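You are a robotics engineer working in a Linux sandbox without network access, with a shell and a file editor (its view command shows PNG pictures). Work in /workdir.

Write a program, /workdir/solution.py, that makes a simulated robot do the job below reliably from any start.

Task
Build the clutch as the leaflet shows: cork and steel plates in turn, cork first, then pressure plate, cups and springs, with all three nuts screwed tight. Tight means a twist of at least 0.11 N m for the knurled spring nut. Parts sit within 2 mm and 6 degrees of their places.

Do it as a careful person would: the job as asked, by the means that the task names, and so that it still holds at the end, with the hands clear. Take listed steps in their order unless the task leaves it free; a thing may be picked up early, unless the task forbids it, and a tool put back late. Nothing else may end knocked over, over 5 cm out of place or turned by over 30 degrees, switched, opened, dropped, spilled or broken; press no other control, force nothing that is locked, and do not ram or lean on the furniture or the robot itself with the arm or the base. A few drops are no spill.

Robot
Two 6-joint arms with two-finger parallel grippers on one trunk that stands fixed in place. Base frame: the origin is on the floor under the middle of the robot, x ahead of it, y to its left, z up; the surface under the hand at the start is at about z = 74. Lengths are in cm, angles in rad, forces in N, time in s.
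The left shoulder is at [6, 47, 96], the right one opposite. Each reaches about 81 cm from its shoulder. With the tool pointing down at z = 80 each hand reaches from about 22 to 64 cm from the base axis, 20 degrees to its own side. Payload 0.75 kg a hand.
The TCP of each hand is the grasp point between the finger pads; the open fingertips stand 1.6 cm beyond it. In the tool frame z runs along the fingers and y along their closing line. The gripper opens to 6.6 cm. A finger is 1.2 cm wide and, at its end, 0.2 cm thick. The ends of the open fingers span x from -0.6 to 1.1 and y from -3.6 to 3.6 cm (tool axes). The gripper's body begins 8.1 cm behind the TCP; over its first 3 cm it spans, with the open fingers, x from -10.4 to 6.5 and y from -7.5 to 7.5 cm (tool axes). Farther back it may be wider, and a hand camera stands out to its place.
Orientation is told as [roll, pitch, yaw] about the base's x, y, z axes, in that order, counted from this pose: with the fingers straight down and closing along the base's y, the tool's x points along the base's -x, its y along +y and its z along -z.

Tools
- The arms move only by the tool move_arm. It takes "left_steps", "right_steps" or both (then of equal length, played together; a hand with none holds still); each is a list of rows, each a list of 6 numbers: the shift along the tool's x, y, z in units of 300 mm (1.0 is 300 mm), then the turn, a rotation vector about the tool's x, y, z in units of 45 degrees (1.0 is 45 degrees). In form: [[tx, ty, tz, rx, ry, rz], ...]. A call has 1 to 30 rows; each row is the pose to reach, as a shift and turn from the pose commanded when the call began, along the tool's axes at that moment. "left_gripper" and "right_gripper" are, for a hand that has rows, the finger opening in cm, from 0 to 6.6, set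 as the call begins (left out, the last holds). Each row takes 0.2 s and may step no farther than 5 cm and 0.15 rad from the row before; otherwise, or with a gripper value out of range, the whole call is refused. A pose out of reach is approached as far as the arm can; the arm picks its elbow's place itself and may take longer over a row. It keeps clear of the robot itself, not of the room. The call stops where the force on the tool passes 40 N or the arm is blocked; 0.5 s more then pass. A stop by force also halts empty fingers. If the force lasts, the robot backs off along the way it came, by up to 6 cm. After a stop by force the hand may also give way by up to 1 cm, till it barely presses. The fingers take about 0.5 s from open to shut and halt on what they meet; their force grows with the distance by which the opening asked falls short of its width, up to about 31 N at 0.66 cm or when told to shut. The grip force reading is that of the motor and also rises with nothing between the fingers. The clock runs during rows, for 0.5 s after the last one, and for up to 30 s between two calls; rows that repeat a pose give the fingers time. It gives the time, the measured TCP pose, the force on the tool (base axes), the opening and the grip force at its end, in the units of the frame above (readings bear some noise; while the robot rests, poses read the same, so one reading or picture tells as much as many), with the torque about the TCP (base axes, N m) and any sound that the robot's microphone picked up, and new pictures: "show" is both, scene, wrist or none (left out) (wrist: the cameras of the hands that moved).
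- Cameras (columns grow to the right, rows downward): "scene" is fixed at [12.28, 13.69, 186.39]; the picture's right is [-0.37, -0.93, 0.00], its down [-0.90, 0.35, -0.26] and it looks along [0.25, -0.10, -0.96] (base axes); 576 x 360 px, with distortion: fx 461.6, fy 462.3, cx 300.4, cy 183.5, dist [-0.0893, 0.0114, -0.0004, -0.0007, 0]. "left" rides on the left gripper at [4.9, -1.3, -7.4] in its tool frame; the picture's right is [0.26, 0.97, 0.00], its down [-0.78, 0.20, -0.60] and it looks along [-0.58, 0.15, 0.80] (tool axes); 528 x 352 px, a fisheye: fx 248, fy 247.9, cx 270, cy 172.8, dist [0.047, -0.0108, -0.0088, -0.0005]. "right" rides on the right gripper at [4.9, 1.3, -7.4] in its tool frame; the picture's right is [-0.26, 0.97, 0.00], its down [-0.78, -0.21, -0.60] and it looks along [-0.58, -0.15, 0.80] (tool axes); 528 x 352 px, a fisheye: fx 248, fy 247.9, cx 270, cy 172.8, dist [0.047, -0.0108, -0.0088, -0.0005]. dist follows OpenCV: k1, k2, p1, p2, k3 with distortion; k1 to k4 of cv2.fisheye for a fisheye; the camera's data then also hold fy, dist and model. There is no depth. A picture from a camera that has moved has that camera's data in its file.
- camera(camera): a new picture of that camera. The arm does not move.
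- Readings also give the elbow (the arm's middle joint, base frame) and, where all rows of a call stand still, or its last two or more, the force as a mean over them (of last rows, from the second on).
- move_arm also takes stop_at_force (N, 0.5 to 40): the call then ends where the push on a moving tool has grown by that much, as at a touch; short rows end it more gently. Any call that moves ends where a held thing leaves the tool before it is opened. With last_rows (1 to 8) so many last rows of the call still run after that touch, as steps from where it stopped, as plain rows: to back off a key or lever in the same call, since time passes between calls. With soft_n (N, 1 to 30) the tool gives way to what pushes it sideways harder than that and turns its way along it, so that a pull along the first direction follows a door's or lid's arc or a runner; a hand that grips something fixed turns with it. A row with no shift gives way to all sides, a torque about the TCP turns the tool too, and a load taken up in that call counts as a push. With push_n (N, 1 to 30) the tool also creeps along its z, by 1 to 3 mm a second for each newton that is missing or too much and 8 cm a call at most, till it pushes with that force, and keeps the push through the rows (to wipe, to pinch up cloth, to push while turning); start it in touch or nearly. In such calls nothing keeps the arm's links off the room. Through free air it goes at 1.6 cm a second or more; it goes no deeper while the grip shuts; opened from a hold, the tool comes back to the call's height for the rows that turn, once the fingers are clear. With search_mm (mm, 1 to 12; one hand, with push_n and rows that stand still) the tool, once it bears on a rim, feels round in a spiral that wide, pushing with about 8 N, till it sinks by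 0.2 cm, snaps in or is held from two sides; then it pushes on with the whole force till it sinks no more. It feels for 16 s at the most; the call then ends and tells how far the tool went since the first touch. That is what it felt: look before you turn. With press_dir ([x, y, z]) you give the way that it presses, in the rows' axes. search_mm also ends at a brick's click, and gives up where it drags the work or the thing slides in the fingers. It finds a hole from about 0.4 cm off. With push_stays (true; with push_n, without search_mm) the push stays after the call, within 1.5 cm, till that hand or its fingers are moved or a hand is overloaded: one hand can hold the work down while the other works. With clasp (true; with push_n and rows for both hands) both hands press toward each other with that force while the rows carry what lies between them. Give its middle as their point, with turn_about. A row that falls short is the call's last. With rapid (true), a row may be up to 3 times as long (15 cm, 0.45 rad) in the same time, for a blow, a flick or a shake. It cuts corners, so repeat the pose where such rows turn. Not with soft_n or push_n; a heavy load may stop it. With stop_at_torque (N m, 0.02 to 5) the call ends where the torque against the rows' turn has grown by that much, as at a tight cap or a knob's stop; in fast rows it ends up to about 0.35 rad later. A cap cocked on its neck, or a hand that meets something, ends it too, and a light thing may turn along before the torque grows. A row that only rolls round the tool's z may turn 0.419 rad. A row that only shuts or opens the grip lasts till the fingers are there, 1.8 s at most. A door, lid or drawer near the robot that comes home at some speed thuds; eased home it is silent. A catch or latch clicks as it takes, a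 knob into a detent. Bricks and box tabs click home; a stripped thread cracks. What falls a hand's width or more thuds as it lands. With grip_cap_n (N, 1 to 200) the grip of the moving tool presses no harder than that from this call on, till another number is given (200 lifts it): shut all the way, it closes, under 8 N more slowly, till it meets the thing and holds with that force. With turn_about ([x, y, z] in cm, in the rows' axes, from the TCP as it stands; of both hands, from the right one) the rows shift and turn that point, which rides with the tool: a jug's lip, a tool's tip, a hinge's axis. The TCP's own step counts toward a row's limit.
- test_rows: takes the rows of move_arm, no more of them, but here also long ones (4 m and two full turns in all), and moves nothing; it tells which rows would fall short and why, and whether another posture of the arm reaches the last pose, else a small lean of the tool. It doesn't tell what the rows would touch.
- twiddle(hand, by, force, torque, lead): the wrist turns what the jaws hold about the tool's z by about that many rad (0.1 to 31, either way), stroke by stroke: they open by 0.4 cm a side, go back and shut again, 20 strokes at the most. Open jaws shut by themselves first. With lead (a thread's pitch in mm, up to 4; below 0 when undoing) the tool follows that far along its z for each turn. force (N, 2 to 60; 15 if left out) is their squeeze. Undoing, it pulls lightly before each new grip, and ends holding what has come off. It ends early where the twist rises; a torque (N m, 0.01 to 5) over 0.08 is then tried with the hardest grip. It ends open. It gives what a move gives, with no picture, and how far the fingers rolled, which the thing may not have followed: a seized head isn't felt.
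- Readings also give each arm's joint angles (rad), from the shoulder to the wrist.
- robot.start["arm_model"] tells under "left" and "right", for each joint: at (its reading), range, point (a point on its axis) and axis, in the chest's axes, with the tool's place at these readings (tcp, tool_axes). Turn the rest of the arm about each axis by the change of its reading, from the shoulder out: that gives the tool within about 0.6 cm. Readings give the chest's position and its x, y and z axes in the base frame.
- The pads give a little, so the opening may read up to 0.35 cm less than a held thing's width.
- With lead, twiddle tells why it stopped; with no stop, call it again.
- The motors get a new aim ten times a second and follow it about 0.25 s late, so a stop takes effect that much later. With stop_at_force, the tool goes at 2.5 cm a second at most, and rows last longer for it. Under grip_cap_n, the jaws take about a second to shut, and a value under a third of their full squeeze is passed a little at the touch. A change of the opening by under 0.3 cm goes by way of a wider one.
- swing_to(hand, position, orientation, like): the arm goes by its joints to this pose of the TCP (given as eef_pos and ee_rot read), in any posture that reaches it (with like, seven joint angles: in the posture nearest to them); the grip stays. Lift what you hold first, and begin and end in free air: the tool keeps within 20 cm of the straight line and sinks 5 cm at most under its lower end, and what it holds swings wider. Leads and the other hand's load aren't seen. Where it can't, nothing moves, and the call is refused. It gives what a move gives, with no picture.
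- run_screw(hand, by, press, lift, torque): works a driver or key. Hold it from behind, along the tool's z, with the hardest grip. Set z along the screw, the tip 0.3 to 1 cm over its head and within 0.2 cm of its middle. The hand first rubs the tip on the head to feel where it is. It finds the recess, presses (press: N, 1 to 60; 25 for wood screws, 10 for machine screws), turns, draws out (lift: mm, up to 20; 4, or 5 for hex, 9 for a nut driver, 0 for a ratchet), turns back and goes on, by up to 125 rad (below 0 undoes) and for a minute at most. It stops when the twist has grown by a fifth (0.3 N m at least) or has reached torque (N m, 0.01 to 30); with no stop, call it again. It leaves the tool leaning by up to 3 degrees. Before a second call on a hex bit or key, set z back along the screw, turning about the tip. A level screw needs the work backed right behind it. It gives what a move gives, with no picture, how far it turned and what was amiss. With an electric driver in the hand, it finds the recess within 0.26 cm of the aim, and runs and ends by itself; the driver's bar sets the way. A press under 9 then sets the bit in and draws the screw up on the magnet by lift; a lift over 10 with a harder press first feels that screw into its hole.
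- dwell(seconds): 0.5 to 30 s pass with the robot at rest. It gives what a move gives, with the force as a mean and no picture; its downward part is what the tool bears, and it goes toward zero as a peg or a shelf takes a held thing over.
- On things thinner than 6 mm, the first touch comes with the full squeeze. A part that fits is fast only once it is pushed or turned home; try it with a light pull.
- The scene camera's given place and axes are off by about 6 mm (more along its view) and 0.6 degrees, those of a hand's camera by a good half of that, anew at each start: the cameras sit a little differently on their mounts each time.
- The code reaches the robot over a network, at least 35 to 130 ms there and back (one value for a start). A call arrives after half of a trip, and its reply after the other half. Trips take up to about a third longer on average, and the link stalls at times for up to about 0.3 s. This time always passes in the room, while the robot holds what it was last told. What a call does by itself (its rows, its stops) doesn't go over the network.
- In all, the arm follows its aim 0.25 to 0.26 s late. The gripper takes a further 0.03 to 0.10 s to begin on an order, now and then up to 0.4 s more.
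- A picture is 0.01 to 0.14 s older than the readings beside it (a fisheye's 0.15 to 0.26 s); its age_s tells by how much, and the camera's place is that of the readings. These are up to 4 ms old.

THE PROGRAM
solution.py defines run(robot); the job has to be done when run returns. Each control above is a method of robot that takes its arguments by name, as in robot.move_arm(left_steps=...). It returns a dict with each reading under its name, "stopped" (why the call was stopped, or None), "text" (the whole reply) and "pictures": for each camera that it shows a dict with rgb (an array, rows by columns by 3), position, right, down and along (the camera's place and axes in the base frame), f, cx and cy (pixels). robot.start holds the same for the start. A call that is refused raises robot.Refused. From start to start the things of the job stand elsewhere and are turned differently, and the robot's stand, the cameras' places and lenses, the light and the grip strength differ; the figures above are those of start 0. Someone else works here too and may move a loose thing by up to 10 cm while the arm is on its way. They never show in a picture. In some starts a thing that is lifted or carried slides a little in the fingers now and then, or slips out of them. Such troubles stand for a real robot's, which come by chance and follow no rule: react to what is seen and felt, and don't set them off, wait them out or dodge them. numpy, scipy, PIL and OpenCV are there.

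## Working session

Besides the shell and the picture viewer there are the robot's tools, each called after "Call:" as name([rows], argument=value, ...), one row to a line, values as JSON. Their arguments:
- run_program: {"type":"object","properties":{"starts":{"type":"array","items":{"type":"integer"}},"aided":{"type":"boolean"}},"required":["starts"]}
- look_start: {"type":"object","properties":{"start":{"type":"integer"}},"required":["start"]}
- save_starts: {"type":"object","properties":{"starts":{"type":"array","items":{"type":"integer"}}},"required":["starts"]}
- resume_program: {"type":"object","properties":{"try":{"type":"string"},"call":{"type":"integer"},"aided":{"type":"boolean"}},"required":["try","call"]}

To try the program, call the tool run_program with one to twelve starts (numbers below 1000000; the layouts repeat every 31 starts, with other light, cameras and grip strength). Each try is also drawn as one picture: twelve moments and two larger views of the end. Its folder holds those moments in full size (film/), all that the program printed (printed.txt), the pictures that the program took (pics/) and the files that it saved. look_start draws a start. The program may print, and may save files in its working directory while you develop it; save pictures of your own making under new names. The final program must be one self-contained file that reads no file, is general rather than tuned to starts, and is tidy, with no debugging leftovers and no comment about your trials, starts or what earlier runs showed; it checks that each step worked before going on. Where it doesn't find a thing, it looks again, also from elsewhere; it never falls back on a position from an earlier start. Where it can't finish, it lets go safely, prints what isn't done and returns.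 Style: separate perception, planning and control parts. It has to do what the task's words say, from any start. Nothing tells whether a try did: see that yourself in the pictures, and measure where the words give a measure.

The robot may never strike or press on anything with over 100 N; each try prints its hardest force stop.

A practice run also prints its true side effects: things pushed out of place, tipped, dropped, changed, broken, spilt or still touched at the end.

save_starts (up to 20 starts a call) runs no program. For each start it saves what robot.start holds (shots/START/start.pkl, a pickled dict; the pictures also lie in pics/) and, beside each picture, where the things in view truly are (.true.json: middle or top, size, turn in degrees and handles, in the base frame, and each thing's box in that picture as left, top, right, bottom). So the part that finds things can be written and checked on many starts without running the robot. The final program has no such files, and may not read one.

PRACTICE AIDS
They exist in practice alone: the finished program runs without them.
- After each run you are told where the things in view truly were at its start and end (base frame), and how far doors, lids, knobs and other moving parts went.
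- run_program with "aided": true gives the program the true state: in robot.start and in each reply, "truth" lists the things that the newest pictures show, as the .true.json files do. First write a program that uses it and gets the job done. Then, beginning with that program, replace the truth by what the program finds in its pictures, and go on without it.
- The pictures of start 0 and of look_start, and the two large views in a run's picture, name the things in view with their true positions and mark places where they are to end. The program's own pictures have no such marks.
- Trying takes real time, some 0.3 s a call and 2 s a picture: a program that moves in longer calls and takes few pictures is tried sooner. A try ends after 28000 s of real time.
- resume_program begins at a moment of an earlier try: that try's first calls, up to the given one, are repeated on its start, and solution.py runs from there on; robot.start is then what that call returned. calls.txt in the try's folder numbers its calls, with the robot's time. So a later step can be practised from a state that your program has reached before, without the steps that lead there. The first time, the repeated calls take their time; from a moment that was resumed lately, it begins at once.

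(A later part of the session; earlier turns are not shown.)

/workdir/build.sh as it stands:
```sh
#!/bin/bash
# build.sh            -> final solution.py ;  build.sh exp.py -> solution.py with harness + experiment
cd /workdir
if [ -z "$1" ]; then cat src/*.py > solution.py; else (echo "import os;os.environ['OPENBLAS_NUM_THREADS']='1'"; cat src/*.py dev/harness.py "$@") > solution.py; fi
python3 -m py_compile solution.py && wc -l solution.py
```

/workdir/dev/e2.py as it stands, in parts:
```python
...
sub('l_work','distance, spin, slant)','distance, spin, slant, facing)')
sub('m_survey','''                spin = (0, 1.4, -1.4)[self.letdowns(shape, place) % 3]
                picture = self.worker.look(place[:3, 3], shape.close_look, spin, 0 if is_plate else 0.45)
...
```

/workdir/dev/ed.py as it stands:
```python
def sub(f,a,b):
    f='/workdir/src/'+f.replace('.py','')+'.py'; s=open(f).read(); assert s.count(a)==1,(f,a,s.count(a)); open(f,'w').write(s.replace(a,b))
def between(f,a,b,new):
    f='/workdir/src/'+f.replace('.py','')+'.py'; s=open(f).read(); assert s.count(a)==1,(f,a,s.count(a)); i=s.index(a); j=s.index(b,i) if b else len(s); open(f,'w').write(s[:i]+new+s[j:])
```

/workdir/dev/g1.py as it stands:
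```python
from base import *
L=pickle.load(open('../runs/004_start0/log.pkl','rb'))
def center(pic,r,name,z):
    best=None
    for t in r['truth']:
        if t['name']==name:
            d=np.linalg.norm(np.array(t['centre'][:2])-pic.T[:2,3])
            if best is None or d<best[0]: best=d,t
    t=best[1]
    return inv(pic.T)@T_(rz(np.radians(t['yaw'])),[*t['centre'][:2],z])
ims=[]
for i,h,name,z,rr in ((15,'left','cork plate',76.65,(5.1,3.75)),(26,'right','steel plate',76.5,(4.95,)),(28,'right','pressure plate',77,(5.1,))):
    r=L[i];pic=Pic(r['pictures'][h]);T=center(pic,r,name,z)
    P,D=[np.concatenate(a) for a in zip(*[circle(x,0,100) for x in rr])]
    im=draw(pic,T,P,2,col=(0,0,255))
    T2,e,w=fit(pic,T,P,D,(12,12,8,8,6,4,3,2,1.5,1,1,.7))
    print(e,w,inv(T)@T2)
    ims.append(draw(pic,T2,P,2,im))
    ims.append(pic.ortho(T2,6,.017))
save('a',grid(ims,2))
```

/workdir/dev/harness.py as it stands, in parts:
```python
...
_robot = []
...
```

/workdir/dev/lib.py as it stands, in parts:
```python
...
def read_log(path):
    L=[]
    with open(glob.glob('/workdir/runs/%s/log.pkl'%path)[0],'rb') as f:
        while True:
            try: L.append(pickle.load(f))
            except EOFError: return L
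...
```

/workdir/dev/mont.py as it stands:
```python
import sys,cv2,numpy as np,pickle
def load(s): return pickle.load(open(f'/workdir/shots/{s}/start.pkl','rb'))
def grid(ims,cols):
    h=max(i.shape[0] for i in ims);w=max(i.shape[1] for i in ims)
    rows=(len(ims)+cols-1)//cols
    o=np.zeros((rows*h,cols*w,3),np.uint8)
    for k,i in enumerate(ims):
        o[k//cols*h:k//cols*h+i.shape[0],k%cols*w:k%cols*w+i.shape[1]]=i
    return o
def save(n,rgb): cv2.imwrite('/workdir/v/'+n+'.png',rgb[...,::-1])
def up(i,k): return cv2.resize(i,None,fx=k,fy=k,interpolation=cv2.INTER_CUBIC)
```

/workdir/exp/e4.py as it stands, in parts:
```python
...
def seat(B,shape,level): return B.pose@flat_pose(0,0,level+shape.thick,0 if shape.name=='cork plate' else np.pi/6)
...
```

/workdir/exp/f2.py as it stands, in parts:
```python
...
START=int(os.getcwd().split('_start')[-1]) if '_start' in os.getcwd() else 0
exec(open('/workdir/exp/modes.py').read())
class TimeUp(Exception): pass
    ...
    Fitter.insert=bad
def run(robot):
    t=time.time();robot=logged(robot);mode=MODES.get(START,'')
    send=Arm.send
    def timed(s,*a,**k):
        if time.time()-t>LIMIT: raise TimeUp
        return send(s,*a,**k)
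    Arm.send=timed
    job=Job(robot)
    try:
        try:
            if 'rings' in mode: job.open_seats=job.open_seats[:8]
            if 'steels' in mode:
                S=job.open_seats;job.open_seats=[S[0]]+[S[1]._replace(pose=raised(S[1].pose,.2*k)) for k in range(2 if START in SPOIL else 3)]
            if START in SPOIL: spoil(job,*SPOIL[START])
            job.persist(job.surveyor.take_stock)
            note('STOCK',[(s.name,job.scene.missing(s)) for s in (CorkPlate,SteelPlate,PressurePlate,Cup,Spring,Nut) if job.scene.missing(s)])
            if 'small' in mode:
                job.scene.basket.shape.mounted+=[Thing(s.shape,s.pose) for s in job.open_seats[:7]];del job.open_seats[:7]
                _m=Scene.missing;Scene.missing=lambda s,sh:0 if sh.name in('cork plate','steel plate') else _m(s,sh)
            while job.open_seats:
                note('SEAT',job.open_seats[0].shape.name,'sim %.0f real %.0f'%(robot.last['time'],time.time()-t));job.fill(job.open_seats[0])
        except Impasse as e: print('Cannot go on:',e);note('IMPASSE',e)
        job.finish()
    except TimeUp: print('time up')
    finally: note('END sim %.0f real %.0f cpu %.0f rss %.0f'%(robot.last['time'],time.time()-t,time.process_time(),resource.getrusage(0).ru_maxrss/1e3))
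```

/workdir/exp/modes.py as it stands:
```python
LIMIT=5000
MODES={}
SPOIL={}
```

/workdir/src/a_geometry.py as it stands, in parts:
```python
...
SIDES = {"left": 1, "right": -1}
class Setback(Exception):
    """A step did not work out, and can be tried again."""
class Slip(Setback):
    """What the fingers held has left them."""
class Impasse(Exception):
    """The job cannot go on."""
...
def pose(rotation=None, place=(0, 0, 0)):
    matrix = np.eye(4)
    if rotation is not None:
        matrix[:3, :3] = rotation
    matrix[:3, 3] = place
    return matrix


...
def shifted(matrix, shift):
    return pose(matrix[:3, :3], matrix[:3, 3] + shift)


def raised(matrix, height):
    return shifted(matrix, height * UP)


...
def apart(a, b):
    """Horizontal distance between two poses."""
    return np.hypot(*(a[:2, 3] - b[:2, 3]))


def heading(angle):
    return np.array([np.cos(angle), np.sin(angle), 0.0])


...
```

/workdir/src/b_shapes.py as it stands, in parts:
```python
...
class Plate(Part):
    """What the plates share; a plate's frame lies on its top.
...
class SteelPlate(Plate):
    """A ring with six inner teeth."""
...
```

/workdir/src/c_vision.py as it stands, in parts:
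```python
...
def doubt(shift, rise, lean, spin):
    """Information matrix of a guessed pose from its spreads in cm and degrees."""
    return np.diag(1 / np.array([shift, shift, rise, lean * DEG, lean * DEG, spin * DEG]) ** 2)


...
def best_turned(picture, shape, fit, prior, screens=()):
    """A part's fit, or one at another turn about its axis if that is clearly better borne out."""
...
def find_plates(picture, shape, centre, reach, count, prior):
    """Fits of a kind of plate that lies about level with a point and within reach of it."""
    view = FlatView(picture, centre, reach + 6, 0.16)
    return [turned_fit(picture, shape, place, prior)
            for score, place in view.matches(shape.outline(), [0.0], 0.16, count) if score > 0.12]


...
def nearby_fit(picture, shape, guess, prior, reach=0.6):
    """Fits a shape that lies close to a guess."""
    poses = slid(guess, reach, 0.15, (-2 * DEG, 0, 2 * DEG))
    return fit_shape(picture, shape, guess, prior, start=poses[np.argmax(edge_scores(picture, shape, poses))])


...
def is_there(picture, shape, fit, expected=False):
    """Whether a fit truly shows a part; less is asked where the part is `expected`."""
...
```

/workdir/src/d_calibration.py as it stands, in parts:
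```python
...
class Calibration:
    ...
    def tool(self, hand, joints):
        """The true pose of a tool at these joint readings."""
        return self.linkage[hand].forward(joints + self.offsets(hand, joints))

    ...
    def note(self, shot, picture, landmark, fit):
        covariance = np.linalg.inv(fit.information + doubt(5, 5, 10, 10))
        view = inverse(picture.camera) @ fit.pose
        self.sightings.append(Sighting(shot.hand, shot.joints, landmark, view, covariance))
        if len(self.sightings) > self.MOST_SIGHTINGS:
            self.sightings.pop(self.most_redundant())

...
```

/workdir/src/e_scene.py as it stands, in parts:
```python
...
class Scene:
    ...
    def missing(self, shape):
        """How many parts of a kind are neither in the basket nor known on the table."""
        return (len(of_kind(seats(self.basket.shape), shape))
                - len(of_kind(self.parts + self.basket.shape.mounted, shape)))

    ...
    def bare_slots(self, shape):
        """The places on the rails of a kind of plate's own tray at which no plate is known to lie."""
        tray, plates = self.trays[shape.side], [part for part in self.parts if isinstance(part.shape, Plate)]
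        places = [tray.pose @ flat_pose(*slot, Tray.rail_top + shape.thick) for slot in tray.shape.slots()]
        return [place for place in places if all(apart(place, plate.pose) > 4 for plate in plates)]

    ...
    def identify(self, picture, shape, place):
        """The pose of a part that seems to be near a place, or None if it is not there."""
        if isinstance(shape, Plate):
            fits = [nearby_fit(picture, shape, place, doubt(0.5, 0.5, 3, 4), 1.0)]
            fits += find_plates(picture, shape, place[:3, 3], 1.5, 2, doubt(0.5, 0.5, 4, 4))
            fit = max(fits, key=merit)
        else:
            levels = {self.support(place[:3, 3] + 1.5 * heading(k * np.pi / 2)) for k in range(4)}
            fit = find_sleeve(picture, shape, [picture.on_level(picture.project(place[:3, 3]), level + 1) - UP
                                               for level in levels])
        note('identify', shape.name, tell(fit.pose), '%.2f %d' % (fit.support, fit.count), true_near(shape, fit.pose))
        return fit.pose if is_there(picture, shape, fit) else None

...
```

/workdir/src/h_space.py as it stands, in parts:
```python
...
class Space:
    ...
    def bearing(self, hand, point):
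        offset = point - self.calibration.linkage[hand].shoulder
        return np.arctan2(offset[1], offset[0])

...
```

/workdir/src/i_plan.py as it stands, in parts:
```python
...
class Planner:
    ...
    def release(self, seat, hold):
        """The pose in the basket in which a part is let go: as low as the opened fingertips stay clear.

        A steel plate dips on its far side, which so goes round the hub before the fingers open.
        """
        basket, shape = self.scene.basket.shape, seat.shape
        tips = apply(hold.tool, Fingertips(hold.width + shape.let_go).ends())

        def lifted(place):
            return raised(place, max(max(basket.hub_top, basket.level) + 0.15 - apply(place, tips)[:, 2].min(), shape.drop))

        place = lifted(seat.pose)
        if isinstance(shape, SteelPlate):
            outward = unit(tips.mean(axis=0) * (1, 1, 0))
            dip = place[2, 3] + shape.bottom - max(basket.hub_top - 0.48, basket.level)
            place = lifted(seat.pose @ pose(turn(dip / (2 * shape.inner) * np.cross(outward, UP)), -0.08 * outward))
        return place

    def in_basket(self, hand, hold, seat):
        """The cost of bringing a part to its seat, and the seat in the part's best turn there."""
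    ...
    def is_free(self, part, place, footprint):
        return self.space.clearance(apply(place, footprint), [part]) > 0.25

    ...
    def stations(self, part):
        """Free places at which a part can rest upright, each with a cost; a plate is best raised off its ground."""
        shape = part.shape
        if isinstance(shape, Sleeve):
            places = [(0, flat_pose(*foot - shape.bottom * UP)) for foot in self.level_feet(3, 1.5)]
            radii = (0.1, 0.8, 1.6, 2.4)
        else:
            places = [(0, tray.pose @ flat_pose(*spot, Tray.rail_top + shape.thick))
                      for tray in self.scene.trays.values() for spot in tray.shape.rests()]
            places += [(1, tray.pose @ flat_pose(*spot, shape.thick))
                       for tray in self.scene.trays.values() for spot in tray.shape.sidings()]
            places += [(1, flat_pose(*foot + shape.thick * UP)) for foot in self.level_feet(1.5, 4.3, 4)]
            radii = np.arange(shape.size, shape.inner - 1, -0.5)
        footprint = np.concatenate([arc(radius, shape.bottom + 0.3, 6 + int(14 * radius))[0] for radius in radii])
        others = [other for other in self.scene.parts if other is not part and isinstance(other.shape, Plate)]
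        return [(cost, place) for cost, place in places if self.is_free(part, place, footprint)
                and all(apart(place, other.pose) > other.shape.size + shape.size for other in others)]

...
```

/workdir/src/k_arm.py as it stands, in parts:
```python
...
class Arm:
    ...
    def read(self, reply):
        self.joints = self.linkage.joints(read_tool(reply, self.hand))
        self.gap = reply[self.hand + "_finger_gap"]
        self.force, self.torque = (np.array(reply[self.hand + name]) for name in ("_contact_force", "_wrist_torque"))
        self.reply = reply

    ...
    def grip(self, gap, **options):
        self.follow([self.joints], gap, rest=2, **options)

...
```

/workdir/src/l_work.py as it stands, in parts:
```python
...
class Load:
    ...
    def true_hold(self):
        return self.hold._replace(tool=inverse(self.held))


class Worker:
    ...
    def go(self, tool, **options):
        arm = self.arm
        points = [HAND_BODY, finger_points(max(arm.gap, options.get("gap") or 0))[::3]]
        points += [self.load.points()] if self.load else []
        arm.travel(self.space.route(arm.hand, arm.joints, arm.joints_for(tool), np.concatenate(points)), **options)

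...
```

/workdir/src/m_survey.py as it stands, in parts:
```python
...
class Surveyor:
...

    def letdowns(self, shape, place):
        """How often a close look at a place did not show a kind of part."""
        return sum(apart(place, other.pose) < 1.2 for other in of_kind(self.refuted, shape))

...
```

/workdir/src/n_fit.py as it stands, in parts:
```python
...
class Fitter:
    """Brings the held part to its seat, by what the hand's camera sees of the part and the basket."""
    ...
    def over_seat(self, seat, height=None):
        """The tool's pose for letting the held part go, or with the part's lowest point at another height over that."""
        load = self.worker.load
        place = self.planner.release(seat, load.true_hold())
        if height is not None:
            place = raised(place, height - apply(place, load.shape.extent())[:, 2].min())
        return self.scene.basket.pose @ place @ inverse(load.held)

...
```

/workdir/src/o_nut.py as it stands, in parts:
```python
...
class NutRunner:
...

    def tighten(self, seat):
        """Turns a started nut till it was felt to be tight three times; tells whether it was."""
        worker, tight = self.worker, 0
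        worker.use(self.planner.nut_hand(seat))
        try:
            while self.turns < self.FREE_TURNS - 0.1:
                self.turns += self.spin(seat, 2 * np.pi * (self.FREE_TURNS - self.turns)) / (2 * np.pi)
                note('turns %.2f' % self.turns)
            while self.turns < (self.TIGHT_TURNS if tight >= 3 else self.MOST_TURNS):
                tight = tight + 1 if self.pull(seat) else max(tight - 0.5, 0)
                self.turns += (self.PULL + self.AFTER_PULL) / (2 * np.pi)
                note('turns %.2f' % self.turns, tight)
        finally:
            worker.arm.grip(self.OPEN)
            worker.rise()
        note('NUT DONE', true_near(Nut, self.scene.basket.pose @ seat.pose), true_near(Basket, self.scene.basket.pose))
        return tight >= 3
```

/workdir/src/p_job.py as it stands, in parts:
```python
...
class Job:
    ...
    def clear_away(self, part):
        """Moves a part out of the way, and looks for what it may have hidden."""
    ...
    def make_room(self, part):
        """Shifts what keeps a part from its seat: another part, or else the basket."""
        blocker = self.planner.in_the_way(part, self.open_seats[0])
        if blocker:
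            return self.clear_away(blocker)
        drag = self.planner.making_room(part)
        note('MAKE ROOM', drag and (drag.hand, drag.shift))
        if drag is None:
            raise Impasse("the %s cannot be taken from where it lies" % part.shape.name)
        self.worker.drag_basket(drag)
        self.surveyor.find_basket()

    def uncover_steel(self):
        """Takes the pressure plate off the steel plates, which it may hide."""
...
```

```bash
cd /workdir/dev; cat > e3.py <<'E'
from ed import *
sub('e_scene','''            fits = [nearby_fit(picture, shape, place, doubt(0.5, 0.5, 3, 4), 1.0)]
            fits += find_plates(picture, shape, place[:3, 3], 1.5, 2, doubt(0.5, 0.5, 4, 4))
            fit = max(fits, key=merit)
        else:''','''            prior = doubt(0.5, 0.5, 3, 4)
            fits = [nearby_fit(picture, shape, place, prior, reach) for reach in (0.3, 1.0)]
            fits += find_plates(picture, shape, place[:3, 3], 1.5, 2, prior)
            fit = best_turned(picture, shape, max(fits, key=merit), prior)
            expected = any(apart(fit.pose, slot) < 1 for slot in self.bare_slots(shape))
        else:
            expected = False''')
sub('e_scene','''        return fit.pose if is_there(picture, shape, fit) else None''','''        return fit.pose if is_there(picture, shape, fit, expected) else None''')
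sub('i_plan','''        others = [other for other in self.scene.parts if other is not part and isinstance(other.shape, Plate)]
        return [(cost, place) for cost, place in places if self.is_free(part, place, footprint)
                and all(apart(place, other.pose) > other.shape.size + shape.size for other in others)]''',
'''        taken = [other.pose for other in self.scene.parts if other is not part and isinstance(other.shape, Plate)]
        if self.scene.missing(SteelPlate) > 1 and isinstance(shape, PressurePlate):
            taken += self.scene.bare_slots(SteelPlate())
        return [(cost, place) for cost, place in places if self.is_free(part, place, footprint)
                and all(apart(place, other) > Plate.size + shape.size for other in taken)]''')
sub('p_job','''        if drag is None:
            raise Impasse("the %s cannot be taken from where it lies" % part.shape.name)
''','''        if drag is None:
            self.surveyor.distrust(part)
            raise Setback("the %s cannot be taken from where it seems to lie" % part.shape.name)
''')
sub('m_survey','''    def letdowns(''','''    def distrust(self, part):
        """Forgets a part that may have been seen wrongly, so that its kind is searched for anew."""
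        self.scene.parts.remove(part)
        self.refuted.append(part)

    def letdowns(''')
sub('p_job','''        if isinstance(shape, SteelPlate):
            self.uncover_steel()
''','''        if isinstance(shape, SteelPlate):
            self.uncover_steel()
        for part in list(filter(scene.is_on_basket, scene.parts)):
            if part.shape.name != shape.name:
                self.clear_away(part)
''')
sub('k_arm','''        self.gap = reply[self.hand + "_finger_gap"]
''','''        self.gap, self.squeeze = reply[self.hand + "_finger_gap"], reply[self.hand + "_finger_force"]
''')
sub('o_nut','''        """Turns a started nut till it was felt to be tight three times; tells whether it was."""''',
'''        """Turns a started nut till it was felt to be tight three times; tells whether it was.

        Each stroke in which the pads slip still takes the nut a little farther, so a weak grip gets more of them.
        """''')
sub('o_nut','''            while self.turns < (self.TIGHT_TURNS if tight >= 3 else self.MOST_TURNS):
''','''            while self.turns < (self.enough_turns() if tight >= 3 else self.MOST_TURNS):
''')
sub('o_nut','''    def tighten(''','''    def enough_turns(self):
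        return self.TIGHT_TURNS + np.interp(self.worker.arm.squeeze, (20, 30), (1.6, 0))

    def tighten(''')
E
python3 e3.py; cd ..; grep -n "finger_force\|grip" runs/029_start111/calls.txt | head -3; cat exp/g1.py; cd dev; python3 - <<'E'
from lib import *
L=read_log('029_start65')
for k in range(900,950):
    n,kw,r=L[k]
    print(k,[ (h,r[h+'_finger_gap'],r[h+'_finger_force']) for h in SIDES if h+'_steps' in kw],r['stopped'] and r['stopped'][:50])
E
```

```text
def nut_probe():
    tighten=NutRunner.tighten
    def yaw(s,seat): return true_near(Nut,s.scene.basket.pose@seat.pose)[1:3], true_near(Basket,s.scene.basket.pose)[2:3]
    def probe(s,seat):
        if seat.stud!=2: return tighten(s,seat)
        w=s.worker;w.use(s.planner.nut_hand(seat));arm=w.arm
        while s.turns<5.7: s.turns+=s.spin(seat,2*np.pi*(5.8-s.turns))/(2*np.pi)
        for rep in range(2):
            s.take_hold(seat,0.0,-.6)
            for k in range(16):
                with suppress(Slip): arm.roll(.075,NUT_PINCH,show='wrist')
                note('PROBE %.3f'%arm.joints[5],arm.torque[2],arm.gap,arm.reply[arm.hand+'_finger_force'],yaw(s,seat))
        s.turns+=2.4/2/np.pi
        ok=tighten(s,seat)
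        for rep in range(5):
            s.spin(seat,2.4);note('FAST',yaw(s,seat))
        arm.grip(s.OPEN);w.rise();note('FAST END',yaw(s,seat))
        return ok
    NutRunner.tighten=probe
nut_probe()
900 [('left', 2.57, 0.0)] None
901 [('left', 2.57, 0.0)] None
902 [('left', 2.57, 0.0)] None
903 [('left', 1.4, 29.8)] None
904 [('left', 1.37, 30.2)] stopped in row 4 (left hand): the torque grew by t
905 [('left', 1.38, 30.3)] None
906 [('left', 2.58, 0.1)] None
907 [('left', 2.6, 0.9)] None
908 [('left', 2.58, 0.1)] None
909 [('left', 2.58, 0.0)] None
910 [('left', 2.58, 0.1)] None
911 [('left', 2.58, 0.0)] None
912 [('left', 1.37, 30.6)] None
913 [('left', 1.38, 30.0)] stopped in row 5 (left hand): the torque grew by t
914 [('left', 1.38, 30.3)] None
915 [('left', 2.58, 0.0)] None
916 [('left', 2.59, 0.0)] None
917 [('left', 2.59, 0.0)] None
918 [('left', 2.59, 0.1)] None
919 [('left', 2.59, 0.1)] None
920 [('left', 2.59, 0.0)] None
921 [('left', 2.59, 0.0)] None
922 [('left', 1.4, 29.9)] None
923 [('left', 1.39, 30.4)] stopped in row 5 (left hand): the torque grew by t
924 [('left', 1.39, 30.2)] None
925 [('left', 2.6, 0.0)] None
926 [('left', 2.61, 0.1)] None
927 [('left', 2.6, 0.1)] None
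928 [('left', 2.6, 0.0)] None
929 [('left', 2.6, 0.0)] None
930 [('left', 1.41, 30.0)] None
931 [('left', 1.4, 30.2)] None
932 [('left', 1.36, 29.9)] None
933 [('left', 2.57, 0.1)] None
934 [('left', 2.6, 0.5)] None
935 [('left', 2.54, 0.1)] None
936 [('left', 2.54, 0.2)] None
937 [('left', 2.54, 0.1)] None
938 [('left', 2.54, 0.0)] None
939 [('left', 1.37, 30.0)] None
940 [('left', 1.34, 30.4)] stopped in row 6 (left hand): the torque grew by t
941 [('left', 1.38, 30.4)] None
942 [('left', 2.57, 0.0)] None
943 [('left', 2.57, 0.1)] None
944 [('left', 2.57, 0.0)] None
945 [('left', 2.57, 0.0)] None
946 [('left', 2.57, 0.1)] None
947 [('left', 2.57, 0.1)] None
948 [('left', 2.57, 0.0)] None
949 [('left', 2.57, 0.0)] None
```

```bash
cd /workdir; python3 - <<'E'
s=open('exp/f2.py').read()
s=s.replace('''def run(robot):''','''def drops(most,low=2,high=9):
    bring=Fitter.bring;count={};rng=np.random.default_rng(START)
    def dropping(s,seat):
        key=(seat.shape.name,seat.stud);w=s.worker
        turned=s.planner.in_basket(w.arm.hand,w.load.true_hold(),seat)[1]
        if count.get(key,0)>=most or turned is None: return bring(s,seat)
        count[key]=count.get(key,0)+1;tool=s.over_seat(turned,12.0)
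        shift=rng.uniform(low,high)*heading(w.space.bearing(w.arm.hand,tool[:3,3])+np.pi+rng.uniform(-1.7,1.7))
        w.go(shifted(tool,shift));note('DROPPING',seat.shape.name,shift);w.arm.grip(3.5);w.arm.grip(0,show='wrist')
        note('DROPPED',[(t['centre'],t['tilt']) for t in _robot[0].truth if t['name'].endswith(seat.shape.name) and np.hypot(*(t['centre']-s.scene.basket.pose[:3,3])[:2])<16])
        raise Slip('a part slipped out of the fingers')
    Fitter.bring=dropping
def run(robot):''')
s=s.replace('''            if START in SPOIL''','''            if 'drops' in mode:
                S=job.open_seats;job.open_seats=[S[0],S[1],S[7]._replace(pose=raised(S[7].pose,-1.3))];drops(2)
            if START in SPOIL''',1)
open('exp/f2.py','w').write(s)
open('exp/modes.py','w').write('''LIMIT=1900
MODES={k:'drops' for k in (111,215,100,101,102,103,105,106,108,109)}
MODES[110]='steels'
MODES[240]='drops'
SPOIL={}
''')
E
grep -n "steels" -A3 exp/f2.py; ./build.sh exp/f2.py
```

```text
35:            if 'steels' in mode:
36-                S=job.open_seats;job.open_seats=[S[0]]+[S[1]._replace(pose=raised(S[1].pose,.2*k)) for k in range(2 if START in SPOIL else 3)]
37-            if 'drops' in mode:
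38-                S=job.open_seats;job.open_seats=[S[0],S[1],S[7]._replace(pose=raised(S[7].pose,-1.3))];drops(2)
3248 solution.py
```

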